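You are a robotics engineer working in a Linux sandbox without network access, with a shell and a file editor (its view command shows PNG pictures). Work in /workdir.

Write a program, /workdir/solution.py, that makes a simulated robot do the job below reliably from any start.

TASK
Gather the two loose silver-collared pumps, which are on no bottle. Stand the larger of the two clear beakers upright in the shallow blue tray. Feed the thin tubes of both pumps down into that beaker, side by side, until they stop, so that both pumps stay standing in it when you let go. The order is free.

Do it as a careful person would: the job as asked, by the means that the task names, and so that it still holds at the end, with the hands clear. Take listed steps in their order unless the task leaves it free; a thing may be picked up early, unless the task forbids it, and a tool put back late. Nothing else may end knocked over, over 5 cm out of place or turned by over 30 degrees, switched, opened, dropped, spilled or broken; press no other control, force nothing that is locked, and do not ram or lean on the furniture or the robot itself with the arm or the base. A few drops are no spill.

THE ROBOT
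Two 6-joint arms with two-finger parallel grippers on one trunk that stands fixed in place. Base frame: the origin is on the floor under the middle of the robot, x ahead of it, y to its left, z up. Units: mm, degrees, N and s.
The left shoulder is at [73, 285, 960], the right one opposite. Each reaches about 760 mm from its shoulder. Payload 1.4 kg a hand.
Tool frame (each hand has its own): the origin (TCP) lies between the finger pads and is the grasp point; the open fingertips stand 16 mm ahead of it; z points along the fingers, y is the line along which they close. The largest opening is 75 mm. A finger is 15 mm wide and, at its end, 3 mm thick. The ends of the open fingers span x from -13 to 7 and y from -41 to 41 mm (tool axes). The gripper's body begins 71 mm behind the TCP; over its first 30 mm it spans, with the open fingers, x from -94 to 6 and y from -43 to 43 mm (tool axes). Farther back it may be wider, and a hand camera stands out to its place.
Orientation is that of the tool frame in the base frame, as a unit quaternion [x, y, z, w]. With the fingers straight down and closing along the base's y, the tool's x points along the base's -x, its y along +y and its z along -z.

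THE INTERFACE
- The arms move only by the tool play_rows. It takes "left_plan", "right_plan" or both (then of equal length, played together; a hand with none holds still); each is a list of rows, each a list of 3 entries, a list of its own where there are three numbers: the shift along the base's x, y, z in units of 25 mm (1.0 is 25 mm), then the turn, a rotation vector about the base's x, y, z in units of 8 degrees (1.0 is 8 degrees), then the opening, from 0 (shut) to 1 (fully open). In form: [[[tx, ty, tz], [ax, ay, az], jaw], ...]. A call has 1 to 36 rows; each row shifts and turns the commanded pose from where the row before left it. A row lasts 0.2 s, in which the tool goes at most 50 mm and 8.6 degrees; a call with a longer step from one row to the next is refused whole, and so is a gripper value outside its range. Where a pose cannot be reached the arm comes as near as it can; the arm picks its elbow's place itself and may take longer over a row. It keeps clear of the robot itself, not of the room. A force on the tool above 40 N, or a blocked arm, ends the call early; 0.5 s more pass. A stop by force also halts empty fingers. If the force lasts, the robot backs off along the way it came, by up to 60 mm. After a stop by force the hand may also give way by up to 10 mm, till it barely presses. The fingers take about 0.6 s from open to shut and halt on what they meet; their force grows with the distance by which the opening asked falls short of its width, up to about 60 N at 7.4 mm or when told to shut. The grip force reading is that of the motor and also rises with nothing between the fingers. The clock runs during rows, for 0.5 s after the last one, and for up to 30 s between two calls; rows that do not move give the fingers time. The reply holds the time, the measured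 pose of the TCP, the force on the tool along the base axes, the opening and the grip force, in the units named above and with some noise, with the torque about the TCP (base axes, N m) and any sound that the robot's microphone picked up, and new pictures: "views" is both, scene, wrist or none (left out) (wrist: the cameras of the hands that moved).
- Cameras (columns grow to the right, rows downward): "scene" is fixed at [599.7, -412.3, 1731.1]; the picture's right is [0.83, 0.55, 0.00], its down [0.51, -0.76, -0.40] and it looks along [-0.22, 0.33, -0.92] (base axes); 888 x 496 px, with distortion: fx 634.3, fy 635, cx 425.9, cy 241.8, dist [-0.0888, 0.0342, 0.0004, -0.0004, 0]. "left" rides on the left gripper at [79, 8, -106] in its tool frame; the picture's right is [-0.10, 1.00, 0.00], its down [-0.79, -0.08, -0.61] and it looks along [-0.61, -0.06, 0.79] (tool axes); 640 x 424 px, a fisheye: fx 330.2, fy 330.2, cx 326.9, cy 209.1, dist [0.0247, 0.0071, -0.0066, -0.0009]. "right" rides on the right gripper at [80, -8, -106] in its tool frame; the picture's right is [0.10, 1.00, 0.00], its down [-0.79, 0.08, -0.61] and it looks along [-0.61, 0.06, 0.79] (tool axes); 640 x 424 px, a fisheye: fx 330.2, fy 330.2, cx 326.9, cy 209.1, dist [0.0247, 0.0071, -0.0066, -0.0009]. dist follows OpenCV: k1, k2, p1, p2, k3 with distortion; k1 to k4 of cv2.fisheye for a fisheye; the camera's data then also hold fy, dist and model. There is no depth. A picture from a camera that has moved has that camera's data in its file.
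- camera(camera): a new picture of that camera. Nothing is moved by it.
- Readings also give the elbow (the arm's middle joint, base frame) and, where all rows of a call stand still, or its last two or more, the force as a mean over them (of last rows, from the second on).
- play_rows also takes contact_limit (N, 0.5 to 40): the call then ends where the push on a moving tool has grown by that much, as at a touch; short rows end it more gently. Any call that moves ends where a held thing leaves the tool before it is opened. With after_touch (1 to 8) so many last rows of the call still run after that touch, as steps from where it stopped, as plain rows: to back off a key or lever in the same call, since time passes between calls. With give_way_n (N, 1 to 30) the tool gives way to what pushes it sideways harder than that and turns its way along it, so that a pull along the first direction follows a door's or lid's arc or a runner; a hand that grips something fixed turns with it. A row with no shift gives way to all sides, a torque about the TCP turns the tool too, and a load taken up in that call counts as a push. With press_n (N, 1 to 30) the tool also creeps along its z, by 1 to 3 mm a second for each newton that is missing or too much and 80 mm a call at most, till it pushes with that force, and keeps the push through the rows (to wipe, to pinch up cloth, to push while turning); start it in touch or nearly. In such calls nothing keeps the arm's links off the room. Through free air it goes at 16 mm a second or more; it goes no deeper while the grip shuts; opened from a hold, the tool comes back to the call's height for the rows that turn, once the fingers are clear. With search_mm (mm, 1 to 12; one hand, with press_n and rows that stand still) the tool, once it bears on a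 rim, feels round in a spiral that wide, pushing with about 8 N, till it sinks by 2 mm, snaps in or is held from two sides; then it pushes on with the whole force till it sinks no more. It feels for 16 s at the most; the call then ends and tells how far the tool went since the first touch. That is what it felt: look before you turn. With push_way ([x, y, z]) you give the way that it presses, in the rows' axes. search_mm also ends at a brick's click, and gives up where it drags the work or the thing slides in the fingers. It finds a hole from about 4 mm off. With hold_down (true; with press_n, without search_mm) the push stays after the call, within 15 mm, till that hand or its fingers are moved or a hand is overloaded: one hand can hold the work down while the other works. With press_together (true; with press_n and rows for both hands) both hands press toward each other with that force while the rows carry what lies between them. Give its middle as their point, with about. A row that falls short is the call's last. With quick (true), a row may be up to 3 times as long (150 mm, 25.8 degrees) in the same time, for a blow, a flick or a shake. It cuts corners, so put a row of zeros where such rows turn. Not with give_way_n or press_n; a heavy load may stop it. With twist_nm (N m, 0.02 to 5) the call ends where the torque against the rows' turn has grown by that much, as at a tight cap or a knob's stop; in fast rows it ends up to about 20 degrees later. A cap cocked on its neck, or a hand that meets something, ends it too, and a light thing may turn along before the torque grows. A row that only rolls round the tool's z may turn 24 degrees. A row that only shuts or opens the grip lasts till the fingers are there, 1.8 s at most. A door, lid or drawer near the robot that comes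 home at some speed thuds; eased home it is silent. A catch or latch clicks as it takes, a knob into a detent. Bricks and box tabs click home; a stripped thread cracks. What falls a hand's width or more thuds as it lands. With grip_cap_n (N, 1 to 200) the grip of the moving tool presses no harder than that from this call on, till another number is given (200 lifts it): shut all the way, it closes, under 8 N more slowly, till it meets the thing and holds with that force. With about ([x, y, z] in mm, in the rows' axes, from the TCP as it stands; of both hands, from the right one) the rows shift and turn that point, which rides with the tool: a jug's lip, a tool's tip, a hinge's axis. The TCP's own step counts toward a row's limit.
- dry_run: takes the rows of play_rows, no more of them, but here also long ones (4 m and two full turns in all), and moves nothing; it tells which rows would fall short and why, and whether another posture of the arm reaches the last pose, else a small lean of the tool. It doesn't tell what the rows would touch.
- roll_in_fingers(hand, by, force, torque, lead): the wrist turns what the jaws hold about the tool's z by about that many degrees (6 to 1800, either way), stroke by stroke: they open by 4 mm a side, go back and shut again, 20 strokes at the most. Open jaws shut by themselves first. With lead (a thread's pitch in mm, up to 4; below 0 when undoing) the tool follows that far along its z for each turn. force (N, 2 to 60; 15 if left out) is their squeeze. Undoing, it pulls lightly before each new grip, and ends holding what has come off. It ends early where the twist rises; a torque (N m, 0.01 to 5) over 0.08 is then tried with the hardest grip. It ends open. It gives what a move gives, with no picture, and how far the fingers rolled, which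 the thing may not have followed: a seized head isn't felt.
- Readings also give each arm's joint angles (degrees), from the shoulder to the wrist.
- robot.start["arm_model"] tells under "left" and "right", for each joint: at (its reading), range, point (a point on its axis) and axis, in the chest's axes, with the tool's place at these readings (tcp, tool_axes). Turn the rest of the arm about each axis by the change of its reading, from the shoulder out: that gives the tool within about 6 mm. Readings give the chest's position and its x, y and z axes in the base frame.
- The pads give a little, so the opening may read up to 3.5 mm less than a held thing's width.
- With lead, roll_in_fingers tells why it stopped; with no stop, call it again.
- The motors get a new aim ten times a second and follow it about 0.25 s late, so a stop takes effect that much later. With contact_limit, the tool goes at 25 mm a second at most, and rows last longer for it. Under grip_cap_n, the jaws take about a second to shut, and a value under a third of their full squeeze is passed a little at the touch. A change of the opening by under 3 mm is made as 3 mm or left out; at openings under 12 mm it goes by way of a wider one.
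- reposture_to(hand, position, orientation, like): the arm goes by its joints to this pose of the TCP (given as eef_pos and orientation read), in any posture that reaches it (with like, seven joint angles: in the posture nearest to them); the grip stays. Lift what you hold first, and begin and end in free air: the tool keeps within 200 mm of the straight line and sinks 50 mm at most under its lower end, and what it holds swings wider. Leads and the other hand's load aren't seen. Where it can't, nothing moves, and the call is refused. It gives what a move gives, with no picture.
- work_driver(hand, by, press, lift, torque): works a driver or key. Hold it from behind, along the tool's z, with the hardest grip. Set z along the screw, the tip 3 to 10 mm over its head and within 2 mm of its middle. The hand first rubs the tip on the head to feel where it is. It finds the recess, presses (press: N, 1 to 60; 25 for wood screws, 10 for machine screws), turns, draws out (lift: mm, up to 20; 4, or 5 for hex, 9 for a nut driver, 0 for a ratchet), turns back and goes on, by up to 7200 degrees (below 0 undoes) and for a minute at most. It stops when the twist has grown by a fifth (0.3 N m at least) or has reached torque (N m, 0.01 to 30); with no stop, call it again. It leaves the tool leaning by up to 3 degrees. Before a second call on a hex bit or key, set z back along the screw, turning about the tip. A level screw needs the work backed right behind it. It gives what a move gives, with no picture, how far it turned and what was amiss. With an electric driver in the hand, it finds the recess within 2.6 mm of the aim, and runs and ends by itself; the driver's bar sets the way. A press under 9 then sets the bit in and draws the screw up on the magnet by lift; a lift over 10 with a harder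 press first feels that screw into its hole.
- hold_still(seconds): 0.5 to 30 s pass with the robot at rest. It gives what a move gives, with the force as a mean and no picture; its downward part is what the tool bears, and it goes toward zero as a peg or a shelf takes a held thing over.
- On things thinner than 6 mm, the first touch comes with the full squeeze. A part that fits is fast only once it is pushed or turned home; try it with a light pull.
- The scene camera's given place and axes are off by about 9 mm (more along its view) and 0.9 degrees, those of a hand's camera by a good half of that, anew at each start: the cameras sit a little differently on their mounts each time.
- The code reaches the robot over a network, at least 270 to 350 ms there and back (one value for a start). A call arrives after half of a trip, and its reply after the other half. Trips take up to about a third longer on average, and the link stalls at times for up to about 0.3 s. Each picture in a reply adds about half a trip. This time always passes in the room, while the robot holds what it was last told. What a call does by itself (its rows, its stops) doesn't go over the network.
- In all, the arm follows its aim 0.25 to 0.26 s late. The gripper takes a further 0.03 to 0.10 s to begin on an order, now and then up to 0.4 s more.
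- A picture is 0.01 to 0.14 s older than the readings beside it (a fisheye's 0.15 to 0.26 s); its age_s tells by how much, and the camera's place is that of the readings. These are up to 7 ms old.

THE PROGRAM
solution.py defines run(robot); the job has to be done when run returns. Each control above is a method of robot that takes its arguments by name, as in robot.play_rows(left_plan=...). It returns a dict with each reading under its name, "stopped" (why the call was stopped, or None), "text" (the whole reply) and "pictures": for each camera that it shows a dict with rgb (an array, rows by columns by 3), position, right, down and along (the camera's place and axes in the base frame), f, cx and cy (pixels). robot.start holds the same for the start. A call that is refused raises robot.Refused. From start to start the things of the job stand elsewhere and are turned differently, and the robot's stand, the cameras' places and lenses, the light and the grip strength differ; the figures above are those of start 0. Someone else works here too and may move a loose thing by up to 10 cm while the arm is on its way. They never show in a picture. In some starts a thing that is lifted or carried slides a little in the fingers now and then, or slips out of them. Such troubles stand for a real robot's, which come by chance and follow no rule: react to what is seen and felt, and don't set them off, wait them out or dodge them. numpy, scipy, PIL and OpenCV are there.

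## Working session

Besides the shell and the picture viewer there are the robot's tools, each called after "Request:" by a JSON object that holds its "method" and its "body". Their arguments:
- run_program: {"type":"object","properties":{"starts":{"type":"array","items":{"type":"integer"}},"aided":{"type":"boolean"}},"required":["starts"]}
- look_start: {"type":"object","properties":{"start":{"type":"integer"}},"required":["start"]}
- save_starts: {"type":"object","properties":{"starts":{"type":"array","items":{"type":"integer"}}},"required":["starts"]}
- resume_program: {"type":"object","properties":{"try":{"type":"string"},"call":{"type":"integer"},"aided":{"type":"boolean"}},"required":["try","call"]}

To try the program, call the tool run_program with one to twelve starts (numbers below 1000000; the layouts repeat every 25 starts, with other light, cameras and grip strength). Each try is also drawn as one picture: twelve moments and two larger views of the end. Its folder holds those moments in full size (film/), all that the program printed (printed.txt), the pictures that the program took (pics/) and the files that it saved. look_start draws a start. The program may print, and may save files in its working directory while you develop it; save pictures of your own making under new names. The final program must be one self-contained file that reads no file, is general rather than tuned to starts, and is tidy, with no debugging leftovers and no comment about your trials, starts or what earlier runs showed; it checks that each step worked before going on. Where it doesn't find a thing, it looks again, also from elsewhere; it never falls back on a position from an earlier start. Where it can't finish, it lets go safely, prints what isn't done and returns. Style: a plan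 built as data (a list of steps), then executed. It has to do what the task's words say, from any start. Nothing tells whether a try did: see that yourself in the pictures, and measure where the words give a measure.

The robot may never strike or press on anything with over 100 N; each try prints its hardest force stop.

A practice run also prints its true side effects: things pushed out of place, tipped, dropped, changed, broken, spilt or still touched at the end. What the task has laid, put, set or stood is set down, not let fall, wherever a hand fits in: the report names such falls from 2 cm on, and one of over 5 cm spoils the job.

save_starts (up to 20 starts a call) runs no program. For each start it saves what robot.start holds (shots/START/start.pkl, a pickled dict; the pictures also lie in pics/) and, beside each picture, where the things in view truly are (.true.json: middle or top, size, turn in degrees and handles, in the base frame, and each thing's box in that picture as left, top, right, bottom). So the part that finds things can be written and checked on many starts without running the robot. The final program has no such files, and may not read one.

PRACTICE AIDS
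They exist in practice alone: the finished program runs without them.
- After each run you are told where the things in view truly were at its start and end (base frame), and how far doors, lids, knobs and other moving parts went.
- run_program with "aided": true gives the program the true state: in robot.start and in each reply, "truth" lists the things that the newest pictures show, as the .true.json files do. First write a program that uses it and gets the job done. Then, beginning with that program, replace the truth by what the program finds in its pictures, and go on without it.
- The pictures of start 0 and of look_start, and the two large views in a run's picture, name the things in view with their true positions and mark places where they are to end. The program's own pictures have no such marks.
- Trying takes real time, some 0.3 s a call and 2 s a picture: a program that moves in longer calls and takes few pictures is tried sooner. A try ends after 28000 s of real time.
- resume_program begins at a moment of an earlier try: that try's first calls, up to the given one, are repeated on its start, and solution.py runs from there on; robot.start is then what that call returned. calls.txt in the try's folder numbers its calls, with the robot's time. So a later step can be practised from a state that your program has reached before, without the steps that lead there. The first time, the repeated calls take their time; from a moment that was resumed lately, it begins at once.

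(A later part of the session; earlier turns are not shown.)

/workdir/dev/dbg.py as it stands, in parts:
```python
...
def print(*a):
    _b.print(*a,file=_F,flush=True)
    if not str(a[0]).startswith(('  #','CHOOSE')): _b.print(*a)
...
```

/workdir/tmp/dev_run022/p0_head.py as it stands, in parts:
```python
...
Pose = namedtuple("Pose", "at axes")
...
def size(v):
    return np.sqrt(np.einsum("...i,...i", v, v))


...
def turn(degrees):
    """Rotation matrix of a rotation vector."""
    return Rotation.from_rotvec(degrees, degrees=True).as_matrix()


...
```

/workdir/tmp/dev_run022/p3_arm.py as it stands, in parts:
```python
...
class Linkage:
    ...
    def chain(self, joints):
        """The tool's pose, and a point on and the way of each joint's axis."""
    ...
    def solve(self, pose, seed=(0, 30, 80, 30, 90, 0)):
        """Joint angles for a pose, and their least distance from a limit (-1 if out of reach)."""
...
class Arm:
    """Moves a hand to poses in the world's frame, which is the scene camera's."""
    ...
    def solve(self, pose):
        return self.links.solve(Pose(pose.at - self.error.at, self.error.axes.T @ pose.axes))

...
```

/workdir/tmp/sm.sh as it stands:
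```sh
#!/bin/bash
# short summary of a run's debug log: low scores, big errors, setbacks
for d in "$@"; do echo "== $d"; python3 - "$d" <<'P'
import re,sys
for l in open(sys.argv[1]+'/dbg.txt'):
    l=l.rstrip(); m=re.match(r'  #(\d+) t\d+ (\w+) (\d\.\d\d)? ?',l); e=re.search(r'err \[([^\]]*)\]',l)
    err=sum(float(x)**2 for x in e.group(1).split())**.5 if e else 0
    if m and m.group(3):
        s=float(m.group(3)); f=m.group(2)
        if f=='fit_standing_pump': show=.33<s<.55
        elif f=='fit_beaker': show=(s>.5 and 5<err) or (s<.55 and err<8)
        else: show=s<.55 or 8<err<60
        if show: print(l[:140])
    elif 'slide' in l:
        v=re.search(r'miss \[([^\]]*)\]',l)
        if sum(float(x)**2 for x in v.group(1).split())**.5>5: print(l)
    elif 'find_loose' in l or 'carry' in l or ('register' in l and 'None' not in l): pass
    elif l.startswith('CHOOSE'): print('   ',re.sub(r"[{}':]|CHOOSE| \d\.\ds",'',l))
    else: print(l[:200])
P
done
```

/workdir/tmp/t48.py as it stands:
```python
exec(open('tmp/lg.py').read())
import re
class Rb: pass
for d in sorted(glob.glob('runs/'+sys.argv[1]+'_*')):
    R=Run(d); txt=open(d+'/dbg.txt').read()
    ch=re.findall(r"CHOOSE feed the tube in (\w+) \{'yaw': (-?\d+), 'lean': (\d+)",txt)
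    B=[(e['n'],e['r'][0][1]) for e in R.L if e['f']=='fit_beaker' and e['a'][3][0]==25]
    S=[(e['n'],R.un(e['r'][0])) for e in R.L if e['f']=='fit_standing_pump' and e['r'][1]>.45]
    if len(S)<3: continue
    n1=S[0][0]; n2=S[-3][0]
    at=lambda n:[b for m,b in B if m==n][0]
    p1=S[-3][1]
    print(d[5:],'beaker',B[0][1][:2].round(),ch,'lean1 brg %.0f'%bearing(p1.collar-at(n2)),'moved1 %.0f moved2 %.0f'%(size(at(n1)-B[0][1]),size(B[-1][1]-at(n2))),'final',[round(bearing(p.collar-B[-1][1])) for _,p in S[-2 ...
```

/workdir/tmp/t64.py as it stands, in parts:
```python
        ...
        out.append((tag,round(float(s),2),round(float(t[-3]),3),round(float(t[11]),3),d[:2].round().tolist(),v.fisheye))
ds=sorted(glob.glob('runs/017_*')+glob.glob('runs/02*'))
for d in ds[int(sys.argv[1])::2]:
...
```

Request:
{"method": "run_program", "body": {"starts": [57,64,65,66,67,68,69,70,71,72,73,74]}}

```text
start 57: the program ran to its end; ended at 479 s after 155 calls; force stops 0; side effects: none; picture: runs/022_start57/film.png
truly, at the start (base frame, mm): large beaker middle [559.0, -228.0, 824.0], turned 4.0 degrees; pump tray top [480.0, 10.0, 784.0], turned 0.0 degrees; spare treatment pump middle [468.0, -150.0, 793.0], turned -90.0 degrees; beaker top [559.0, -228.0, 784.0], turned 4.0 degrees; spare treatment pump middle [403.0, 160.0, 793.0], turned 90.0 degrees; first spare pump head middle [395.0, -150.0, 793.0], slid to -0.0 (shut 0.0, open 5.0); pump tray middle [480.0, 10.0, 791.0], turned 0.0 degrees; second spare pump head middle [475.0, 160.0, 793.0], slid to -0.0 (shut 0.0, open 5.0); round bottle middle [667.0, 111.0, 799.0], turned 2.0 degrees
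truly, at the end (base frame, mm): large beaker middle [484.0, 13.0, 828.0], turned 4.0 degrees; pump tray top [480.0, 10.0, 784.0], turned 0.0 degrees; spare treatment pump middle [485.0, 18.0, 846.0], turned 86.0 degrees; beaker top [484.0, 13.0, 788.0], turned 4.0 degrees; spare treatment pump middle [490.0, 12.0, 846.0], turned -52.0 degrees; overcap middle [653.0, 435.0, 914.0], turned -78.0 degrees; clear square bottle pump head middle [653.0, 435.0, 916.0], slid to -0.0 (shut 0.0, open 5.0); first spare pump head middle [496.0, 52.0, 910.0], slid to -0.0 (shut 0.0, open 5.0); short treatment pump middle [653.0, 435.0, 848.0], turned -78.0 degrees
truly, parts that move: first spare pump head slides from 0 (shut) to 5 (open) mm: -0 at the start, -0 to -0 on the way, -0 at the end; second spare pump head slides from 0 (shut) to 5 (open) mm: -0 at the start, -0 to -0 on the way, -0 at the end; clear square bottle pump head slides from 0 (shut) to 5 (open) mm: -0 at the start, -0 to -0 on the way, -0 at the end; clear lotion sample bottle pump head slides from 0 (shut) to 5 (open) mm: -0 at the start, -0 to -0 on the way, -0 at the end; clear round bottle pump head slides from 0 (shut) to 5 (open) mm: -0 at the start, -0 to -0 on the way, -0 at the end
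The job is done.
calls 155 clock 478.9 peak MB 184 cpu 42

start 64: the program ran to its end; ended at 390 s after 123 calls; force stops 0; side effects: none; picture: runs/022_start64/film.png
truly, at the start (base frame, mm): large beaker middle [476.0, -234.0, 824.0], turned -63.0 degrees; pump tray top [407.0, 7.0, 784.0], turned -90.0 degrees; spare treatment pump middle [418.0, -150.0, 793.0], turned -90.0 degrees; beaker top [476.0, -234.0, 784.0], turned -63.0 degrees; spare treatment pump middle [353.0, 160.0, 793.0], turned 90.0 degrees; pump tray middle [407.0, 7.0, 791.0], turned -90.0 degrees; first spare pump head middle [345.0, -150.0, 793.0], slid to -0.0 (shut 0.0, open 5.0); second spare pump head middle [425.0, 160.0, 793.0], slid to -0.0 (shut 0.0, open 5.0); round bottle middle [617.0, 111.0, 799.0], turned 2.0 degrees; round bottle middle [655.0, 111.0, 799.0], turned 2.0 degrees; round bottle middle [658.0, -33.0, 799.0], turned 103.0 degrees; drip tray middle [675.0, -395.0, 791.0], turned -90.0 degrees; overcap middle [727.0, -447.0, 927.0], turned -90.0 degrees; clear lotion sample bottle pump head middle [727.0, -447.0, 929.0], slid to -0.0 (shut 0.0, open 5.0)
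truly, at the end (base frame, mm): large beaker middle [410.0, 9.0, 828.0], turned -63.0 degrees; pump tray top [407.0, 7.0, 784.0], turned -90.0 degrees; spare treatment pump middle [406.0, 4.0, 846.0], turned -42.0 degrees; beaker top [410.0, 9.0, 788.0], turned -63.0 degrees; spare treatment pump middle [414.0, 1.0, 844.0], turned -49.0 degrees; overcap middle [603.0, 435.0, 914.0], turned -78.0 degrees; clear square bottle pump head middle [603.0, 435.0, 916.0], slid to -0.0 (shut 0.0, open 5.0); short treatment pump middle [603.0, 435.0, 848.0], turned -78.0 degrees; first spare pump head middle [385.0, -36.0, 903.0], slid to -0.0 (shut 0.0, open 5.0); square bottle middle [603.0, 435.0, 838.0], turned -78.0 degrees; second spare pump head middle [432.0, -36.0, 903.0], slid to -0.0 (shut 0.0, open 5.0)
truly, parts that move: first spare pump head slides from 0 (shut) to 5 (open) mm: -0 at the start, -0 to -0 on the way, -0 at the end; second spare pump head slides from 0 (shut) to 5 (open) mm: -0 at the start, -0 to -0 on the way, -0 at the end; clear lotion sample bottle pump head slides from 0 (shut) to 5 (open) mm: -0 at the start, -0 to -0 on the way, -0 at the end; clear square bottle pump head slides from 0 (shut) to 5 (open) mm: -0 at the start, -0 to -0 on the way, -0 at the end; clear round bottle pump head slides from 0 (shut) to 5 (open) mm: -0 at the start, -0 to -0 on the way, -0 at the end
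The job is done.
calls 123 clock 390.1 peak MB 177 cpu 33

start 65: the program ran to its end; ended at 478 s after 156 calls; force stops 0; side effects: none; picture: runs/022_start65/film.png
truly, at the start (base frame, mm): large beaker middle [473.0, -195.0, 824.0], turned 72.0 degrees; pump tray top [419.0, 48.0, 784.0], turned 10.0 degrees; spare treatment pump middle [418.0, -100.0, 793.0], turned -90.0 degrees; beaker top [473.0, -195.0, 784.0], turned 72.0 degrees; spare treatment pump middle [353.0, 210.0, 793.0], turned 90.0 degrees; first spare pump head middle [345.0, -100.0, 793.0], slid to -0.0 (shut 0.0, open 5.0); pump tray middle [419.0, 48.0, 791.0], turned 10.0 degrees; second spare pump head middle [425.0, 210.0, 793.0], slid to -0.0 (shut 0.0, open 5.0); round bottle middle [617.0, 161.0, 799.0], turned 2.0 degrees; drip tray middle [675.0, -345.0, 791.0], turned -90.0 degrees; round bottle middle [658.0, 16.0, 799.0], turned 103.0 degrees; overcap middle [727.0, -397.0, 927.0], turned -90.0 degrees; clear lotion sample bottle pump head middle [727.0, -397.0, 929.0], slid to -0.0 (shut 0.0, open 5.0); treatment pump middle [727.0, -397.0, 857.0], turned -90.0 degrees; round bottle middle [655.0, 161.0, 799.0], turned 2.0 degrees
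truly, at the end (base frame, mm): large beaker middle [422.0, 49.0, 828.0], turned 72.0 degrees; pump tray top [419.0, 48.0, 784.0], turned 10.0 degrees; spare treatment pump middle [414.0, 52.0, 846.0], turned 107.0 degrees; beaker top [422.0, 49.0, 788.0], turned 72.0 degrees; spare treatment pump middle [425.0, 48.0, 846.0], turned -51.0 degrees; first spare pump head middle [420.0, 87.0, 909.0], slid to -0.0 (shut 0.0, open 5.0); overcap middle [603.0, 485.0, 914.0], turned -78.0 degrees; clear square bottle pump head middle [603.0, 485.0, 916.0], slid to -0.0 (shut 0.0, open 5.0); short treatment pump middle [603.0, 485.0, 848.0], turned -78.0 degrees; square bottle middle [603.0, 485.0, 838.0], turned -78.0 degrees
truly, parts that move: first spare pump head slides from 0 (shut) to 5 (open) mm: -0 at the start, -0 to -0 on the way, -0 at the end; second spare pump head slides from 0 (shut) to 5 (open) mm: -0 at the start, -0 to -0 on the way, -0 at the end; clear lotion sample bottle pump head slides from 0 (shut) to 5 (open) mm: -0 at the start, -0 to -0 on the way, -0 at the end; clear square bottle pump head slides from 0 (shut) to 5 (open) mm: -0 at the start, -0 to -0 on the way, -0 at the end; clear round bottle pump head slides from 0 (shut) to 5 (open) mm: -0 at the start, -0 to -0 on the way, -0 at the end
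The job is done.
calls 156 clock 477.8 peak MB 186 cpu 42

start 66: the program ran to its end; ended at 475 s after 149 calls; force stops 0; side effects: none; picture: runs/022_start66/film.png
truly, at the start (base frame, mm): large beaker middle [485.0, -281.0, 824.0], turned 130.0 degrees; pump tray top [480.0, -40.0, 784.0], turned 0.0 degrees; spare treatment pump middle [468.0, -200.0, 793.0], turned -90.0 degrees; beaker top [485.0, -281.0, 784.0], turned 130.0 degrees; spare treatment pump middle [403.0, 110.0, 793.0], turned 90.0 degrees; first spare pump head middle [395.0, -200.0, 793.0], slid to -0.0 (shut 0.0, open 5.0); second spare pump head middle [475.0, 110.0, 793.0], slid to -0.0 (shut 0.0, open 5.0); pump tray middle [480.0, -40.0, 791.0], turned 0.0 degrees; round bottle middle [667.0, 61.0, 799.0], turned 2.0 degrees
truly, at the end (base frame, mm): large beaker middle [484.0, -39.0, 828.0], turned 126.0 degrees; pump tray top [480.0, -40.0, 784.0], turned 0.0 degrees; spare treatment pump middle [487.0, -31.0, 845.0], turned 102.0 degrees; beaker top [484.0, -39.0, 788.0], turned 126.0 degrees; spare treatment pump middle [485.0, -46.0, 845.0], turned -45.0 degrees; second spare pump head middle [493.0, -89.0, 903.0], slid to -0.0 (shut 0.0, open 5.0); overcap middle [653.0, 385.0, 914.0], turned -78.0 degrees; clear square bottle pump head middle [653.0, 385.0, 916.0], slid to -0.0 (shut 0.0, open 5.0); short treatment pump middle [653.0, 385.0, 848.0], turned -78.0 degrees
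truly, parts that move: first spare pump head slides from 0 (shut) to 5 (open) mm: -0 at the start, -0 to -0 on the way, -0 at the end; second spare pump head slides from 0 (shut) to 5 (open) mm: -0 at the start, -0 to -0 on the way, -0 at the end; clear square bottle pump head slides from 0 (shut) to 5 (open) mm: -0 at the start, -0 to -0 on the way, -0 at the end; clear lotion sample bottle pump head slides from 0 (shut) to 5 (open) mm: -0 at the start, -0 to -0 on the way, -0 at the end; clear round bottle pump head slides from 0 (shut) to 5 (open) mm: -0 at the start, -0 to -0 on the way, -0 at the end
The job is done.
calls 149 clock 474.9 peak MB 184 cpu 42

start 67: the program ran to its end; ended at 464 s after 155 calls; force stops 0; side effects: none; picture: runs/022_start67/film.png
truly, at the start (base frame, mm): large beaker middle [459.0, -261.0, 824.0], turned 36.0 degrees; pump tray top [430.0, 10.0, 784.0], turned 0.0 degrees; spare treatment pump middle [418.0, -150.0, 793.0], turned -90.0 degrees; beaker top [459.0, -261.0, 784.0], turned 36.0 degrees; spare treatment pump middle [353.0, 160.0, 793.0], turned 90.0 degrees; pump tray middle [430.0, 10.0, 791.0], turned 0.0 degrees; first spare pump head middle [345.0, -150.0, 793.0], slid to -0.0 (shut 0.0, open 5.0); second spare pump head middle [425.0, 160.0, 793.0], slid to -0.0 (shut 0.0, open 5.0); round bottle middle [617.0, 111.0, 799.0], turned 2.0 degrees; round bottle middle [658.0, -34.0, 799.0], turned 103.0 degrees; round bottle middle [655.0, 111.0, 799.0], turned 2.0 degrees
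truly, at the end (base frame, mm): large beaker middle [435.0, 0.0, 828.0], turned 33.0 degrees; pump tray top [430.0, 10.0, 784.0], turned 0.0 degrees; spare treatment pump middle [438.0, 4.0, 846.0], turned 104.0 degrees; beaker top [435.0, 0.0, 788.0], turned 33.0 degrees; spare treatment pump middle [434.0, -3.0, 846.0], turned -63.0 degrees; overcap middle [603.0, 435.0, 914.0], turned -78.0 degrees; clear square bottle pump head middle [603.0, 435.0, 916.0], slid to -0.0 (shut 0.0, open 5.0); short treatment pump middle [603.0, 435.0, 848.0], turned -78.0 degrees; square bottle middle [603.0, 435.0, 838.0], turned -78.0 degrees; second spare pump head middle [438.0, -38.0, 909.0], slid to -0.0 (shut 0.0, open 5.0); first spare pump head middle [437.0, 39.0, 910.0], slid to -0.0 (shut 0.0, open 5.0)
truly, parts that move: first spare pump head slides from 0 (shut) to 5 (open) mm: -0 at the start, -0 to -0 on the way, -0 at the end; second spare pump head slides from 0 (shut) to 5 (open) mm: -0 at the start, -0 to -0 on the way, -0 at the end; clear square bottle pump head slides from 0 (shut) to 5 (open) mm: -0 at the start, -0 to -0 on the way, -0 at the end; clear lotion sample bottle pump head slides from 0 (shut) to 5 (open) mm: -0 at the start, -0 to -0 on the way, -0 at the end; clear round bottle pump head slides from 0 (shut) to 5 (open) mm: -0 at the start, -0 to -0 on the way, -0 at the end
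The job is done.
calls 155 clock 463.7 peak MB 184 cpu 40

start 68: the program ran to its end; ended at 482 s after 152 calls; force stops 0; side effects: none; picture: runs/022_start68/film.png
truly, at the start (base frame, mm): large beaker middle [527.0, -231.0, 824.0], turned 179.0 degrees; pump tray top [480.0, 10.0, 784.0], turned 0.0 degrees; spare treatment pump middle [468.0, -150.0, 793.0], turned -90.0 degrees; beaker top [527.0, -231.0, 784.0], turned 179.0 degrees; spare treatment pump middle [403.0, 160.0, 793.0], turned 90.0 degrees; second spare pump head middle [475.0, 160.0, 793.0], slid to -0.0 (shut 0.0, open 5.0); pump tray middle [480.0, 10.0, 791.0], turned 0.0 degrees; first spare pump head middle [395.0, -150.0, 793.0], slid to -0.0 (shut 0.0, open 5.0)
truly, at the end (base frame, mm): large beaker middle [483.0, 11.0, 828.0], turned 180.0 degrees; pump tray top [480.0, 10.0, 784.0], turned 0.0 degrees; spare treatment pump middle [483.0, 14.0, 846.0], turned 81.0 degrees; beaker top [483.0, 11.0, 788.0], turned 180.0 degrees; spare treatment pump middle [487.0, 10.0, 846.0], turned -48.0 degrees
truly, parts that move: second spare pump head slides from 0 (shut) to 5 (open) mm: -0 at the start, -0 to -0 on the way, -0 at the end; first spare pump head slides from 0 (shut) to 5 (open) mm: -0 at the start, -0 to -0 on the way, -0 at the end; clear square bottle pump head slides from 0 (shut) to 5 (open) mm: -0 at the start, -0 to -0 on the way, -0 at the end; clear lotion sample bottle pump head slides from 0 (shut) to 5 (open) mm: -0 at the start, -0 to -0 on the way, -0 at the end; clear round bottle pump head slides from 0 (shut) to 5 (open) mm: -0 at the start, -0 to -0 on the way, -0 at the end
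The job is done.
calls 152 clock 481.3 peak MB 186 cpu 42

start 69: the program ran to its end; ended at 468 s after 153 calls; force stops 0; side effects: none; picture: runs/022_start69/film.png
truly, at the start (base frame, mm): large beaker middle [539.0, -292.0, 824.0], turned 92.0 degrees; pump tray top [530.0, -40.0, 784.0], turned 0.0 degrees; spare treatment pump middle [518.0, -200.0, 793.0], turned -90.0 degrees; beaker top [539.0, -292.0, 784.0], turned 92.0 degrees; spare treatment pump middle [453.0, 110.0, 793.0], turned 90.0 degrees; first spare pump head middle [445.0, -200.0, 793.0], slid to -0.0 (shut 0.0, open 5.0); second spare pump head middle [525.0, 110.0, 793.0], slid to -0.0 (shut 0.0, open 5.0); pump tray middle [530.0, -40.0, 791.0], turned 0.0 degrees
truly, at the end (base frame, mm): large beaker middle [532.0, -38.0, 828.0], turned 92.0 degrees; pump tray top [530.0, -40.0, 784.0], turned 0.0 degrees; spare treatment pump middle [529.0, -34.0, 847.0], turned 121.0 degrees; beaker top [532.0, -38.0, 788.0], turned 92.0 degrees; spare treatment pump middle [534.0, -45.0, 845.0], turned -49.0 degrees
truly, parts that move: first spare pump head slides from 0 (shut) to 5 (open) mm: -0 at the start, -0 to -0 on the way, -0 at the end; second spare pump head slides from 0 (shut) to 5 (open) mm: -0 at the start, -0 to -0 on the way, -0 at the end; clear lotion sample bottle pump head slides from 0 (shut) to 5 (open) mm: -0 at the start, -0 to -0 on the way, -0 at the end; clear round bottle pump head slides from 0 (shut) to 5 (open) mm: -0 at the start, -0 to -0 on the way, -0 at the end; clear square bottle pump head slides from 0 (shut) to 5 (open) mm: -0 at the start, -0 to -0 on the way, -0 at the end
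The job is done.
calls 153 clock 467.5 peak MB 186 cpu 41

start 70: the program ran to its end; ended at 457 s after 149 calls; force stops 0; side effects: none; picture: runs/022_start70/film.png
truly, at the start (base frame, mm): large beaker middle [467.0, -173.0, 824.0], turned 178.0 degrees; pump tray top [405.0, 55.0, 784.0], turned -5.0 degrees; spare treatment pump middle [418.0, -100.0, 793.0], turned -90.0 degrees; beaker top [467.0, -173.0, 784.0], turned 178.0 degrees; spare treatment pump middle [353.0, 210.0, 793.0], turned 90.0 degrees; first spare pump head middle [345.0, -100.0, 793.0], slid to -0.0 (shut 0.0, open 5.0); pump tray middle [405.0, 55.0, 791.0], turned -5.0 degrees; second spare pump head middle [425.0, 210.0, 793.0], slid to -0.0 (shut 0.0, open 5.0); drip tray middle [675.0, -345.0, 791.0], turned -90.0 degrees; round bottle middle [658.0, 16.0, 799.0], turned 103.0 degrees; round bottle middle [617.0, 161.0, 799.0], turned 2.0 degrees; overcap middle [727.0, -397.0, 927.0], turned -90.0 degrees; clear lotion sample bottle pump head middle [727.0, -397.0, 929.0], slid to -0.0 (shut 0.0, open 5.0); treatment pump middle [727.0, -397.0, 857.0], turned -90.0 degrees
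truly, at the end (base frame, mm): large beaker middle [408.0, 57.0, 828.0], turned 179.0 degrees; pump tray top [405.0, 55.0, 784.0], turned -5.0 degrees; spare treatment pump middle [407.0, 58.0, 847.0], turned 178.0 degrees; beaker top [408.0, 57.0, 788.0], turned 179.0 degrees; spare treatment pump middle [411.0, 53.0, 846.0], turned -61.0 degrees; first spare pump head middle [419.0, 94.0, 908.0], slid to -0.0 (shut 0.0, open 5.0); overcap middle [603.0, 485.0, 914.0], turned -78.0 degrees; clear square bottle pump head middle [603.0, 485.0, 916.0], slid to -0.0 (shut 0.0, open 5.0); short treatment pump middle [603.0, 485.0, 848.0], turned -78.0 degrees; square bottle middle [603.0, 485.0, 838.0], turned -78.0 degrees; second spare pump head middle [421.0, 19.0, 910.0], slid to -0.0 (shut 0.0, open 5.0); pump tray middle [405.0, 55.0, 791.0], turned -5.0 degrees
truly, parts that move: first spare pump head slides from 0 (shut) to 5 (open) mm: -0 at the start, -0 to -0 on the way, -0 at the end; second spare pump head slides from 0 (shut) to 5 (open) mm: -0 at the start, -0 to -0 on the way, -0 at the end; clear lotion sample bottle pump head slides from 0 (shut) to 5 (open) mm: -0 at the start, -0 to -0 on the way, -0 at the end; clear square bottle pump head slides from 0 (shut) to 5 (open) mm: -0 at the start, -0 to -0 on the way, -0 at the end; clear round bottle pump head slides from 0 (shut) to 5 (open) mm: -0 at the start, -0 to -0 on the way, -0 at the end
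The job is done.
calls 149 clock 456.4 peak MB 184 cpu 44

start 71: the program ran to its end; ended at 483 s after 159 calls; force stops 1, the hardest at 40 N; side effects: none; picture: runs/022_start71/film.png
truly, at the start (base frame, mm): large beaker middle [504.0, -239.0, 824.0], turned -93.0 degrees; pump tray top [430.0, 27.0, 784.0], turned 177.0 degrees; spare treatment pump middle [418.0, -150.0, 793.0], turned -90.0 degrees; beaker top [504.0, -239.0, 784.0], turned -93.0 degrees; spare treatment pump middle [353.0, 160.0, 793.0], turned 90.0 degrees; pump tray middle [430.0, 27.0, 791.0], turned 177.0 degrees; second spare pump head middle [425.0, 160.0, 793.0], slid to -0.0 (shut 0.0, open 5.0); first spare pump head middle [345.0, -150.0, 793.0], slid to -0.0 (shut 0.0, open 5.0); round bottle middle [617.0, 111.0, 799.0], turned 2.0 degrees; round bottle middle [655.0, 111.0, 799.0], turned 2.0 degrees; round bottle middle [658.0, -34.0, 799.0], turned 103.0 degrees
truly, at the end (base frame, mm): large beaker middle [436.0, 26.0, 828.0], turned -99.0 degrees; pump tray top [430.0, 27.0, 784.0], turned 177.0 degrees; spare treatment pump middle [439.0, 33.0, 845.0], turned 106.0 degrees; beaker top [436.0, 26.0, 788.0], turned -99.0 degrees; spare treatment pump middle [446.0, 29.0, 846.0], turned -82.0 degrees; first spare pump head middle [454.0, 74.0, 903.0], slid to -0.0 (shut 0.0, open 5.0); overcap middle [603.0, 435.0, 914.0], turned -78.0 degrees; clear square bottle pump head middle [603.0, 435.0, 916.0], slid to -0.0 (shut 0.0, open 5.0); short treatment pump middle [603.0, 435.0, 848.0], turned -78.0 degrees; square bottle middle [603.0, 435.0, 838.0], turned -78.0 degrees
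truly, parts that move: second spare pump head slides from 0 (shut) to 5 (open) mm: -0 at the start, -0 to -0 on the way, -0 at the end; first spare pump head slides from 0 (shut) to 5 (open) mm: -0 at the start, -0 to -0 on the way, -0 at the end; clear square bottle pump head slides from 0 (shut) to 5 (open) mm: -0 at the start, -0 to -0 on the way, -0 at the end; clear lotion sample bottle pump head slides from 0 (shut) to 5 (open) mm: -0 at the start, -0 to -0 on the way, -0 at the end; clear round bottle pump head slides from 0 (shut) to 5 (open) mm: -0 at the start, -0 to -0 on the way, -0 at the end
Setback: the beaker is not where it was
Setback: the right arm was stopped: stopped in row 2 (right hand): the force on the tool passed its limit at 40 N (the readings are from after the stop); the commanded pose is now the measured one
The job is done.
calls 159 clock 482.6 peak MB 188 cpu 42

start 72: the program ran to its end; ended at 475 s after 158 calls; force stops 0; side effects: none; picture: runs/022_start72/film.png
truly, at the start (base frame, mm): large beaker middle [535.0, -181.0, 824.0], turned 166.0 degrees; pump tray top [477.0, 80.0, 784.0], turned 2.0 degrees; spare treatment pump middle [468.0, -100.0, 793.0], turned -90.0 degrees; beaker top [535.0, -181.0, 784.0], turned 166.0 degrees; spare treatment pump middle [403.0, 210.0, 793.0], turned 90.0 degrees; first spare pump head middle [395.0, -100.0, 793.0], slid to -0.0 (shut 0.0, open 5.0); pump tray middle [477.0, 80.0, 791.0], turned 2.0 degrees; second spare pump head middle [475.0, 210.0, 793.0], slid to -0.0 (shut 0.0, open 5.0); stirring paddle middle [635.0, -610.0, 784.0], turned -87.0 degrees
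truly, at the end (base frame, mm): large beaker middle [482.0, 83.0, 828.0], turned 158.0 degrees; pump tray top [477.0, 80.0, 784.0], turned 2.0 degrees; spare treatment pump middle [484.0, 89.0, 846.0], turned 146.0 degrees; beaker top [482.0, 83.0, 788.0], turned 158.0 degrees; spare treatment pump middle [488.0, 74.0, 843.0], turned -86.0 degrees; first spare pump head middle [509.0, 127.0, 903.0], slid to -0.0 (shut 0.0, open 5.0)
truly, parts that move: first spare pump head slides from 0 (shut) to 5 (open) mm: -0 at the start, -0 to -0 on the way, -0 at the end; second spare pump head slides from 0 (shut) to 5 (open) mm: -0 at the start, -0 to -0 on the way, -0 at the end; clear square bottle pump head slides from 0 (shut) to 5 (open) mm: -0 at the start, -0 to -0 on the way, -0 at the end; clear lotion sample bottle pump head slides from 0 (shut) to 5 (open) mm: -0 at the start, -0 to -0 on the way, -0 at the end; clear round bottle pump head slides from 0 (shut) to 5 (open) mm: -0 at the start, -0 to -0 on the way, -0 at the end
The job is done.
calls 158 clock 475.1 peak MB 185 cpu 43

start 73: the program ran to its end; ended at 456 s after 150 calls; force stops 0; side effects: none; picture: runs/022_start73/film.png
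truly, at the start (base frame, mm): large beaker middle [466.0, -216.0, 824.0], turned 97.0 degrees; pump tray top [430.0, 60.0, 784.0], turned 0.0 degrees; spare treatment pump middle [418.0, -100.0, 793.0], turned -90.0 degrees; beaker top [466.0, -216.0, 784.0], turned 97.0 degrees; spare treatment pump middle [353.0, 210.0, 793.0], turned 90.0 degrees; pump tray middle [430.0, 60.0, 791.0], turned 0.0 degrees; second spare pump head middle [425.0, 210.0, 793.0], slid to -0.0 (shut 0.0, open 5.0); first spare pump head middle [345.0, -100.0, 793.0], slid to -0.0 (shut 0.0, open 5.0); round bottle middle [617.0, 161.0, 799.0], turned 2.0 degrees; stirring paddle middle [585.0, -610.0, 784.0], turned -87.0 degrees
truly, at the end (base frame, mm): large beaker middle [434.0, 60.0, 828.0], turned 97.0 degrees; pump tray top [430.0, 60.0, 784.0], turned 0.0 degrees; spare treatment pump middle [439.0, 61.0, 847.0], turned 165.0 degrees; beaker top [434.0, 60.0, 788.0], turned 97.0 degrees; spare treatment pump middle [436.0, 52.0, 845.0], turned -64.0 degrees; first spare pump head middle [439.0, 98.0, 909.0], slid to -0.0 (shut 0.0, open 5.0); overcap middle [603.0, 485.0, 914.0], turned -78.0 degrees; clear square bottle pump head middle [603.0, 485.0, 916.0], slid to -0.0 (shut 0.0, open 5.0); short treatment pump middle [603.0, 485.0, 848.0], turned -78.0 degrees; square bottle middle [603.0, 485.0, 838.0], turned -78.0 degrees; pump tray middle [430.0, 60.0, 791.0], turned 0.0 degrees; second spare pump head middle [452.0, 13.0, 904.0], slid to -0.0 (shut 0.0, open 5.0)
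truly, parts that move: second spare pump head slides from 0 (shut) to 5 (open) mm: -0 at the start, -0 to -0 on the way, -0 at the end; first spare pump head slides from 0 (shut) to 5 (open) mm: -0 at the start, -0 to -0 on the way, -0 at the end; clear square bottle pump head slides from 0 (shut) to 5 (open) mm: -0 at the start, -0 to -0 on the way, -0 at the end; clear lotion sample bottle pump head slides from 0 (shut) to 5 (open) mm: -0 at the start, -0 to -0 on the way, -0 at the end; clear round bottle pump head slides from 0 (shut) to 5 (open) mm: -0 at the start, -0 to -0 on the way, -0 at the end
The job is done.
calls 150 clock 456.3 peak MB 184 cpu 43

start 74: the program ran to its end; ended at 473 s after 156 calls; force stops 0; side effects: none; picture: runs/022_start74/film.png
truly, at the start (base frame, mm): large beaker middle [587.0, -288.0, 824.0], turned 148.0 degrees; pump tray top [551.0, -43.0, 784.0], turned -2.0 degrees; spare treatment pump middle [518.0, -200.0, 793.0], turned -90.0 degrees; beaker top [587.0, -288.0, 784.0], turned 148.0 degrees; spare treatment pump middle [453.0, 110.0, 793.0], turned 90.0 degrees; second spare pump head middle [525.0, 110.0, 793.0], slid to -0.0 (shut 0.0, open 5.0); pump tray middle [551.0, -43.0, 791.0], turned -2.0 degrees; first spare pump head middle [445.0, -200.0, 793.0], slid to -0.0 (shut 0.0, open 5.0)
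truly, at the end (base frame, mm): large beaker middle [565.0, -35.0, 828.0], turned 146.0 degrees; pump tray top [551.0, -43.0, 784.0], turned -2.0 degrees; spare treatment pump middle [566.0, -31.0, 846.0], turned 30.0 degrees; beaker top [565.0, -35.0, 788.0], turned 146.0 degrees; spare treatment pump middle [567.0, -43.0, 846.0], turned -47.0 degrees
truly, parts that move: second spare pump head slides from 0 (shut) to 5 (open) mm: -0 at the start, -0 to -0 on the way, -0 at the end; first spare pump head slides from 0 (shut) to 5 (open) mm: -0 at the start, -0 to -0 on the way, -0 at the end; clear lotion sample bottle pump head slides from 0 (shut) to 5 (open) mm: -0 at the start, -0 to -0 on the way, -0 at the end; clear round bottle pump head slides from 0 (shut) to 5 (open) mm: -0 at the start, -0 to -0 on the way, -0 at the end; clear square bottle pump head slides from 0 (shut) to 5 (open) mm: -0 at the start, -0 to -0 on the way, -0 at the end
The job is done.
calls 156 clock 472.4 peak MB 186 cpu 43
```

```bash
cd /workdir; cp -r dev tmp/dev_run022; sed -n 1,32p runs/022_start71/dbg.txt | cut -c1-170; cat tmp/t37.py; tmp/sm.sh runs/022_start64 runs/022_start72 runs/022_start74 | grep -v "fit_beaker 0.[012]"; python3 tmp/t48.py 022 | cut -c1-170
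```

```text
  #5 t11 register None (0.4s)
  #5 t11 fit_beaker 0.09 foot [353.2  96.9 784. ] (0.3s)
  #5 t11 fit_beaker 0.70 foot [ 517.7 -239.8  780. ] (2.1s)
  #5 t11 find_loose_pumps 0.94 collar [ 376.  -145.4  793. ] brg -1 el 0 bow 8 | 0.92 collar [405.5 176.3 793. ] brg 180 el 0 bow 7 (0.7s)
CHOOSE take the beaker right {'side': -1, 'yaw': 30, 'pitch': 20, 'swing': 0} 0.3s
  #7 t20 register [ 6.5 10.9 -6.9 -2.7  4.8  0.4] (0.7s)
  #7 t20 fit_beaker 0.78 foot [ 512.6 -224.9  780. ] (0.8s)
  #9 t25 fit_beaker 0.13 foot [ 521.7 -217.5  780. ] (0.5s)
Setback: the beaker is not where it was
  #12 t34 register None (0.5s)
  #12 t34 fit_beaker 0.08 foot [353.1  96.8 784. ] (0.5s)
  #12 t34 fit_beaker 0.73 foot [ 422.3 -219.5  780. ] (3.8s)
  #12 t34 find_loose_pumps 0.94 collar [ 376.  -145.2  793. ] brg -1 el 0 bow 8 | 0.92 collar [405.4 176.5 793. ] brg 180 el 0 bow 7 (2.7s)
CHOOSE take the beaker right {'side': -1, 'yaw': 30, 'pitch': 10, 'swing': 0} 0.8s
  #14 t43 fit_beaker 0.82 foot [ 425.7 -206.4  780. ] (0.2s)
  #16 t48 fit_beaker 0.79 foot [ 425.4 -206.8  780. ] (0.4s)
  #19 slide right calls 1 miss [-1.1 -0.7 -0.3] w 40.0
  #20 t55 fit_beaker 0.78 foot [ 424.4 -206.2  780. ] (0.2s)
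  #23 t64 fit_held_beaker 0.80 foot [ 424.7 -207.3  826.4] (1.4s)
  #23 carry from 901 at 901 to 905 (0.0s)
  #25 t71 register [  5.9 -15.6  -2.3  -1.9  -1.8   0.4] (0.4s)
  #25 t71 fit_held_beaker 0.79 foot [453.7  24.7 829.1] (5.1s)
  #27 slide right calls 2 miss [-1.6 -0.  -7.5] w 5.3
  #28 t78 fit_held_beaker 0.82 foot [438.9  38.9 788.9] (1.8s)
  #30 slide right calls 2 miss [-1.3  0.2  3.8] w 5.3
  #34 STOP stopped in row 2 (right hand): the force on the tool passed its limit at 40 N (the readings are from after the stop); the commanded pose is now the me
Setback: the right arm was stopped: stopped in row 2 (right hand): the force on the tool passed its limit at 40 N (the readings are from after the stop); the commanded po
  #38 t101 register None (0.1s)
  #38 t101 fit_beaker 0.58 foot [438.6  33.1 784. ] (0.1s)
  #38 t101 fit_beaker 0.58 foot [438.6  33.1 784. ] (0.8s)
  #40 t111 register [ 8.  14.3 -1.1  0.5  1.5 -0.7] (0.1s)
  #42 t117 register [ 8.4  9.7 -5.3  2.2  0.4 -0.7] (0.1s)
import pickle,sys,numpy as np
np.set_printoptions(precision=1,suppress=True)
for a in sys.argv[1:]:
    d,r=a.split(':'); lo,hi=map(int,r.split('-')); print(d)
    for m in pickle.load(open('runs/'+d+'/log.pkl','rb'))[2]:
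        if lo<=m['n']<=hi: print(' ',m['n'],m['h'][0],'cmd',m['rows'][:,0].sum(0),'got',m['p1'][0]-m['p0'][0],'F',np.array(m['F']),'w',m['w'],m['stop'] or '')
== runs/022_start64
     take the beaker right side 1, yaw 30, pitch 10, swing 0
     take a pump left 0
     feed the tube in left yaw -75, lean 24 out -75 aside -0 merit 23.4
     take a pump left -10
  #85 t263 fit_loose_pump 0.39 collar [ 362.8 -133.9  793. ] brg -5 el 0 bow 8 (0.1s)
     feed the tube in left yaw -75, lean 14 out -75 aside -0 merit 9.8
The job is done.
calls 123 clock 390.1 peak MB 177 cpu 33
== runs/022_start72
     take the beaker right side -1, yaw 30, pitch 30, swing 0
     take a pump left 0
     feed the tube in left yaw -75, lean 24 out -75 aside -0 merit 23.4
     turn the pump round right (0, 0, array([455.9, -97.9, 793. ]), -60)
  #88 slide right calls 2 miss [5.6 1.8 0.1] w 48.0
     take a pump right -10
     feed the tube in right yaw 75, lean 24 out 75 aside -6 merit 13.1
The job is done.
calls 158 clock 475.1 peak MB 185 cpu 43
== runs/022_start74
     take the beaker right side -1, yaw 30, pitch 20, swing 0
  #22 slide right calls 2 miss [8.3 5.7 7.9] w 5.2
     take a pump left 10
     feed the tube in left yaw -75, lean 24 out -75 aside -0 merit 23.4
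     turn the pump round right (0, 0, array([ 505.2, -226.7,  793. ]), -60)
     take a pump right -10
     feed the tube in right yaw 60, lean 24 out 60 aside 0 merit 9.8
The job is done.
calls 156 clock 472.4 peak MB 186 cpu 43
022_start57 beaker [477.  25.] [('left', '-75', '24'), ('right', '75', '24')] lean1 brg -74 moved1 1 moved2 1 final [-75, 76]
022_start64 beaker [407.  25.] [('left', '-75', '24'), ('left', '-75', '14')] lean1 brg -65 moved1 1 moved2 2 final [-66, -121]
022_start65 beaker [435.  47.] [('left', '-75', '24'), ('right', '90', '24')] lean1 brg -75 moved1 1 moved2 1 final [-74, 97]
022_start66 beaker [478. -30.] [('left', '-75', '24'), ('right', '90', '24')] lean1 brg -75 moved1 1 moved2 1 final [77, -80]
022_start67 beaker [440.   7.] [('left', '-75', '24'), ('right', '90', '24')] lean1 brg -76 moved1 1 moved2 14 final [83, -85]
022_start68 beaker [495.   3.] [('left', '-75', '24'), ('right', '60', '24')] lean1 brg -79 moved1 1 moved2 0 final [-75, 51]
022_start69 beaker [543. -46.] [('left', '-75', '24'), ('right', '75', '24')] lean1 brg -81 moved1 1 moved2 1 final [79, -81]
022_start70 beaker [405.  58.] [('left', '-75', '24'), ('right', '75', '24')] lean1 brg -70 moved1 1 moved2 1 final [74, -72]
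022_start71 beaker [441.  42.] [('left', '-75', '24'), ('right', '90', '24')] lean1 brg -75 moved1 5 moved2 3 final [70, -39]
022_start72 beaker [491.  86.] [('left', '-75', '24'), ('right', '75', '24')] lean1 brg -79 moved1 1 moved2 1 final [60, -58]
022_start73 beaker [427.  93.] [('left', '-75', '24'), ('right', '90', '24')] lean1 brg -71 moved1 1 moved2 5 final [-71, 81]
022_start74 beaker [548. -40.] [('left', '-75', '24'), ('right', '60', '24')] lean1 brg -70 moved1 1 moved2 3 final [53, -87]
```

```bash
cd /workdir; python3 - <<'E'
import pickle,numpy as np
np.set_printoptions(precision=1,suppress=True,linewidth=200)
for m in pickle.load(open('runs/022_start71/log.pkl','rb'))[2]:
    if 24<=m['n']<=38: print(' ',m['n'],m['h'][0],len(m['rows']),'from',m['p0'][0],'cmd',m['rows'][:,0].sum(0),'got',m['p1'][0]-m['p0'][0],'F',np.array(m['F']),'q',m['q1'],'w',m['w'])
    if m['n']==34: print(m['rows'][:3].reshape(3,6)); print(m['text'][:900])
E
sed -n 30,38p runs/022_start71/calls.txt; ls runs/022_start71/film
```

```text
  24 r 18 from [ 394.4 -186.1  908.2] cmd [ 17.2 245.3  -3.7] got [ 19.9 246.9   6.2] F [-4.4 -4.7 -2.1] q [44.8 53.3 41.4 69.4 91.7 15.3] w 5.3
  25 r 1 from [414.3  60.8 914.4] cmd [0. 0. 0.] got [0. 0. 0.] F [-4.  -5.1 -2.8] q [44.8 53.3 41.4 69.4 91.7 15.3] w 5.3
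  26 r 8 from [414.3  60.8 914.4] cmd [-11.2  13.1 -33.5] got [ -9.6  11.1 -35.4] F [2.2 2.  0.9] q [45.8 54.8 46.7 64.1 90.3 17. ] w 5.3
  27 r 4 from [404.7  71.9 879. ] cmd [-0.6  2.2  3.7] got [-2.1  2.2 -3.8] F [3.8 5.1 0.7] q [45.8 54.8 47.6 63.2 89.3 17.1] w 5.3
  28 r 1 from [402.6  74.1 875.2] cmd [0. 0. 0.] got [0. 0. 0.] F [4.7 5.2 0.4] q [45.8 54.8 47.6 63.2 89.3 17.1] w 5.3
  29 r 3 from [402.6  74.1 875.2] cmd [ 2.2 -0.8 -1.7] got [ 1.7 -0.4 -1. ] F [10.2 10.5  1. ] q [45.5 53.9 49.5 61.5 89.  17.4] w 5.3
  30 r 3 from [404.3  73.7 874.2] cmd [-1.2  0.7 -4.7] got [-2.   0.5 -0.9] F [5.9 5.9 2.8] q [45.8 53.1 51.3 60.1 89.1 17.3] w 5.3
  31 r 7 from [402.3  74.2 873.3] cmd [0. 0. 0.] got [-0.2 -0.6 -2.3] F [2.8 3.6 0. ] q [45.8 52.7 52.5 59.2 89.3 17.2] w 30.2
  32 r 9 from [402.1  73.6 871. ] cmd [-1.5 -1.6 45.2] got [ 0.4  0.  52.3] F [-5.9 -6.8 -2.8] q [45.8 55.  36.2 73.2 89.1 16.9] w 30.2
  33 r 7 from [402.5  73.6 923.3] cmd [ 1.1 -0.4 55.1] got [22.8 21.9 49.7] F [-6.2 -5.5 -6.8] q [45.7 54.7 27.  71.9 89.2 17.1] w 30.2
  34 r 10 from [425.3  95.5 973. ] cmd [-1.8 -0.4 11.6] got [ 3.8  3.9 -9.9] F [7.3 7.5 2.8] q [45.7 55.6 27.8 70.2 89.5 17.1] w 30.2
[[ 1.   1.   0.8  0.3 -0.3  0. ]
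 [ 2.8  2.9  2.3  0.8 -0.8  0. ]
 [ 4.3  4.5  3.7  1.2 -1.2  0. ]]
clock: 90.7
left_eef_pos: [219.7, 399.5, 1000.1]
left_orientation: [0.0, 0.996, 0.002, 0.088]
left_ft_force: [-0.2, 0.0, -0.1]
left_wrist_torque: [-0.01, 0.01, 0.02]
left_grip_width: 75.0
left_grip_force: 0.0
left_joint angles: [-29.6, -17.9, 0.0, 114.1, 75.0, 85.3, -29.1]
left_elbow: [6.9, 269.9, 1211.0]
right_eef_pos: [429.1, 99.4, 963.1]
right_orientation: [-0.242, 0.943, 0.123, 0.193]
right_ft_force: [7.3, 7.5, 2.8]
right_wrist_torque: [0.02, -0.04, 0.0]
right_grip_width: 30.2
right_grip_force: 0.0
right_joint angles: [45.7, 55.5, 0.0, 28.1, 69.9, 89.5, 17.1]
right_elbow: [225.9, -130.1, 1110.1]
right joints allow a turn about the tool's z of: [100.0, -140.0]
chest position: [0.0, -0.0, 959.9]
chest axes: [[1.0, 0.0, 0.0], [0.0, 1.0, 0.0], [0.0, 0.0, 1.0]]
stops so far: 1, the hardest at 40 N
stopped in row 2 (right hand): the force on the tool passed its limit at 40 N (the readings 
  35 r 19 from [429.1  99.4 963.1] cmd [  14.1 -331.6   26.3] got [   8.6 -334.5   36. ] F [4.  1.  3.5] q [ 8.1 18.4 78.3 66.  84.5 -6.2] w 30.2
  36 r 19 from [ 437.7 -235.1  999.1] cmd [-241.6 -157.9   20.3] got [-238.5 -160.4   21.6] F [2.5 0.5 1.8] q [-37.3 -20.7 111.1  82.   78.4 -35.3] w 30.2
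  37 r 3 from [ 199.2 -395.5 1020.7] cmd [  4.6   4.8 -11.3] got [  2.2   5.3 -10.5] F [-0.6 -0.2  1.5] q [-35.9 -20.9 113.7  80.   78.2 -33.9] w 30.2
30 82.1 s play_rows
31 84.6 s play_rows
32 87.2 s play_rows
33 89.5 s play_rows
34 90.7 s play_rows
35 95.3 s play_rows
36 99.9 s play_rows
37 101.4 s play_rows
38 101.7 s camera
00_0s.png
01_19s.png
02_42s.png
03_70s.png
04_95s.png
05_116s.png
06_158s.png
07_205s.png
08_255s.png
09_319s.png
10_401s.png
11_483s.png
```

```bash
cd /workdir; cat > tmp/t65.py <<'E'
exec(open('tmp/lg.py').read())
class Rb: pass
d='runs/022_start71'; _,_,M,st=pickle.load(open(d+'/log.pkl','rb')); rb=Rb(); rb.start=st; a=Arm(rb,'right'); L=a.links
print('low',L.low,'high',L.high)
for q3 in (0,5,10,15,20,25,30,40,50):
    t,p,ax=L.chain(np.array([45,55,q3,70,89,17.]))
    print(q3,'shoulder-wrist %.1f'%size(np.cross(p[3]-p[1],ax[1])),end='; ')
print()
for m in M:
    if m['n'] in(32,33,34):
        print(m['n'],'q0',m['q0'],'lag',m['lag'],'q1',m['q1'])
        q=m['q0']+m['lag']; t=L.chain(q)[0]; at,ax=t
        for r in m['rows']:
            at=at+r[0]; ax=turn(r[1])@ax; q,mg=L.solve(Pose(at,ax),q); print('   ',at,q,mg.round(1))
E
python3 tmp/t65.py
```

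```text
low [-148.  -88.    2.  -88.    2. -118.] high [173. 118. 175.  88. 178. 118.]
0 shoulder-wrist 512.5; 5 shoulder-wrist 514.8; 10 shoulder-wrist 516.0; 15 shoulder-wrist 516.2; 20 shoulder-wrist 515.5; 25 shoulder-wrist 513.8; 30 shoulder-wrist 511.1; 40 shoulder-wrist 502.8; 50 shoulder-wrist 490.7; 
32 q0 [45.8 52.7 52.5 59.2 89.3 17.2] lag [0. 0. 0. 0. 0. 0.] q1 [45.8 55.  36.2 73.2 89.1 16.9]
    [401.8  73.3 871.7] [45.8 52.9 51.9 59.8 89.3 17.2] 28.2
    [401.   72.5 873.5] [45.8 53.7 50.  61.7 89.3 17.2] 26.3
    [400.5  72.  880. ] [45.8 54.1 47.7 64.  89.3 17.2] 24.0
    [400.6  72.  890. ] [45.8 54.4 45.  66.5 89.3 17.2] 21.5
    [400.6  72.  900. ] [45.8 54.8 41.9 69.1 89.3 17.2] 18.9
    [400.6  72.  908.5] [45.8 55.4 38.8 71.6 89.3 17.2] 16.4
    [400.6  72.1 914.2] [45.8 56.  36.4 73.4 89.3 17.2] 14.6
    [400.6  72.  916.2] [45.8 56.2 35.5 74.1 89.3 17.2] 13.9
    [400.6  72.  916.2] [45.8 56.2 35.5 74.1 89.3 17.2] 13.9
33 q0 [45.8 55.  36.2 73.2 89.1 16.9] lag [0. 0. 0. 0. 0. 0.] q1 [45.7 54.7 27.  71.9 89.2 17.1]
    [402.8  73.6 927. ] [45.8 54.8 35.8 73.5 89.2 16.9] 14.5
    [403.6  73.5 936.9] [45.8 54.4 34.3 74.5 89.5 17. ] 13.5
    [403.8  73.4 950.7] [45.8 53.6 32.6 75.8 89.6 17.1] 12.2
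    [403.7  73.3 964.6] [45.8 53.1 30.5 77.2 89.6 17.1] 10.8
    [403.6  73.2 974.7] [45.8 53.  28.3 78.6 89.6 17.2] 9.4
    [403.6  73.2 978.4] [45.8 53.1 27.3 79.2 89.7 17.2] 8.8
    [403.6  73.2 978.4] [45.8 53.1 27.3 79.2 89.7 17.2] 8.8
34 q0 [45.7 54.7 27.  71.9 89.2 17.1] lag [0. 0. 0. 0. 0. 0.] q1 [45.7 55.6 27.8 70.2 89.5 17.1]
    [426.3  96.5 973.8] [45.7 54.7 26.9 71.6 89.2 17.1] 16.4
    [429.1  99.5 976.1] [45.7 54.7 26.8 70.7 89.2 17.1] 17.3
    [433.4 103.9 979.8] [45.7 54.7 26.5 69.4 89.2 17.1] 18.6
    [438.5 109.3 984.6] [45.7 54.6 26.1 67.7 89.2 17.1] 20.3
    [440.3 111.3 988. ] [45.7 54.4 26.  67.  89.2 17. ] 21.0
    [433.6 104.9 986.6] [45.7 53.8 26.9 68.8 89.2 17. ] 19.2
    [428.2  99.7 985.6] [45.8 53.3 27.5 70.3 89.2 17. ] 17.7
    [424.7  96.2 984.9] [45.8 53.  27.9 71.2 89.2 17. ] 16.8
    [423.5  95.1 984.6] [45.8 52.9 28.1 71.6 89.2 17. ] 16.4
    [423.5  95.1 984.6] [45.8 52.9 28.1 71.6 89.2 17. ] 16.4
```

```bash
cd /workdir; cat > tmp/t66.py <<'E'
exec(open('tmp/lg.py').read())
class Rb: pass
allq=[]
for d in sorted(glob.glob('runs/017_*')+glob.glob('runs/02*')):
    _,_,M,st=pickle.load(open(d+'/log.pkl','rb')); rb=Rb(); rb.start=st; A={n:Arm(rb,n).links for n in('left','right')}
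    for m in M:
        if not m['rows'].any(): continue
        L=A[m['h']]; q=m['q0']+m['lag']; at,ax=L.chain(q)[0]
        for r in m['rows']: at=at+r[0]; ax=turn(r[1])@ax
        q,mg=L.solve(Pose(at,ax),m['q1']); dq=m['q1']-q
        allq.append((*q,np.abs(dq).max(),size(np.array(m['F']))))
        if np.abs(dq[[0,1,3,4,5]]).max()>3.2 or size(m['p1'][0]-at)>22 or size(np.array(m['F']))>24: print(d[5:],m['n'],m['h'][0],'q',m['q1'].round(),'dq',dq,'dp',(m['p1'][0]-at).round(),'F',np.round(m['F']),m['text'][880:1000].replace('\n',' '))
a=np.array(allq); print(len(a),'q3 percentiles',np.percentile(a[:,2],[0,.5,1,2,5,10]))
s=a[(a[:,2]<32)]; print('q3<32:',len(s)); print(s[np.argsort(-s[:,3])][:10])
E
python3 tmp/t66.py
```

```text
017_start42 117 r q [  7.  16. 114.  26.  20. -67.] dq [ 0.6 -0.8  0.8 -3.9  0.9  4.1] dp [3. 3. 2.] F [ 4. -1. -0.] 
020_start46 34 r q [46. 52. 32. 75. 90. 17.] dq [-0.1 -0.   1.4 -3.2 -0.7 -0.1] dp [ 6.  8. -4.] F [-8. -8. -6.] 
020_start47 24 r q [46. 65. 22. 66. 97. 17.] dq [-0.1 -3.   7.3 -3.4 -0.1 -0.1] dp [-2. -2. -6.] F [-4. -3. -2.] 
020_start49 55 l q [ 26.  47.  79. -12.  40. -27.] dq [ 0.3 -2.4 -0.   0.6  0.3 -0.4] dp [-1. -3. 23.] F [-0.  0.  2.] 
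020_start52 147 r q [ 15.  47.  69.  31.  29. -45.] dq [0.4 1.8 0.7 0.3 1.3 0.3] dp [ -5.   0. -23.] F [ 2.  0. -2.] 
021_start51 132 r q [ 33.  54.  17.  70.  62. -32.] dq [-0.4  2.7 -5.4  3.3 -0.5 -0.1] dp [ 1. -2. -0.] F [-2. -2. -1.] 
021_start60 117 r q [ 30.  52.  19.  81.  49. -49.] dq [-0.4  3.3 -8.8  4.7 -0.9 -0.5] dp [ 2. -1. 11.] F [-2. -1.  0.] 
021_start62 23 r q [43. 43. 62. 57. 95. 13.] dq [ 0.   1.7  2.  -1.5 -0.1 -0.3] dp [ -2.  -2. -23.] F [ 0. -0. -2.] 
022_start64 87 l q [  63.   60.   49.   65.   99. -112.] dq [-0.1  2.1  1.7 -1.1 -0.1 -0. ] dp [ -3.   6. -27.] F [-0.  0. -2.] 
022_start68 22 r q [40. 54. 53. 54. 91.  7.] dq [ 0.1 -3.8  1.4 -0.5  0.2  0.4] dp [ 2.  3. 27.] F [6. 6. 6.] 
022_start71 33 r q [46. 55. 27. 72. 89. 17.] dq [-0.1  1.6 -0.4 -7.2 -0.4 -0.1] dp [22. 22. -5.] F [-6. -6. -7.] 
022_start71 34 r q [46. 56. 28. 70. 89. 17.] dq [-0.   2.8 -0.4 -1.3  0.2  0.1] dp [  6.   4. -22.] F [7. 8. 3.]  40 N (the readings are from after the stop); the commanded pose is now the measured one
3351 q3 percentiles [13.7 24.4 28.7 35.5 47.6 57.2]
q3<32: 48
[[ 47.4  57.1  24.   80.8  93.3  15.4   2.6   5.3]
 [ 31.9  52.   18.9  79.2  60.4 -35.2   0.7   1. ]
 [ 45.8  53.1  27.4  79.2  89.7  17.2   7.2  10.7]
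 [ 39.7  52.   19.3  78.2  55.2 -42.6   0.8   3.1]
 [ 45.9  52.   31.   77.9  90.6  17.1   3.2  12.8]
 [ 39.9  58.1  22.4  77.3  92.1   8.    0.7   8.5]
 [ 30.7  57.8  22.6  77.3  81.3 -12.5   1.4   2.4]
 [ 30.   49.2  27.7  76.5  50.4 -48.1   8.8   2.6]
 [ 31.2  68.6  13.7  76.   90.5   4.1   1.    2.2]
 [ 47.6  55.7  26.8  75.4  95.   18.    0.4   1.4]]
```

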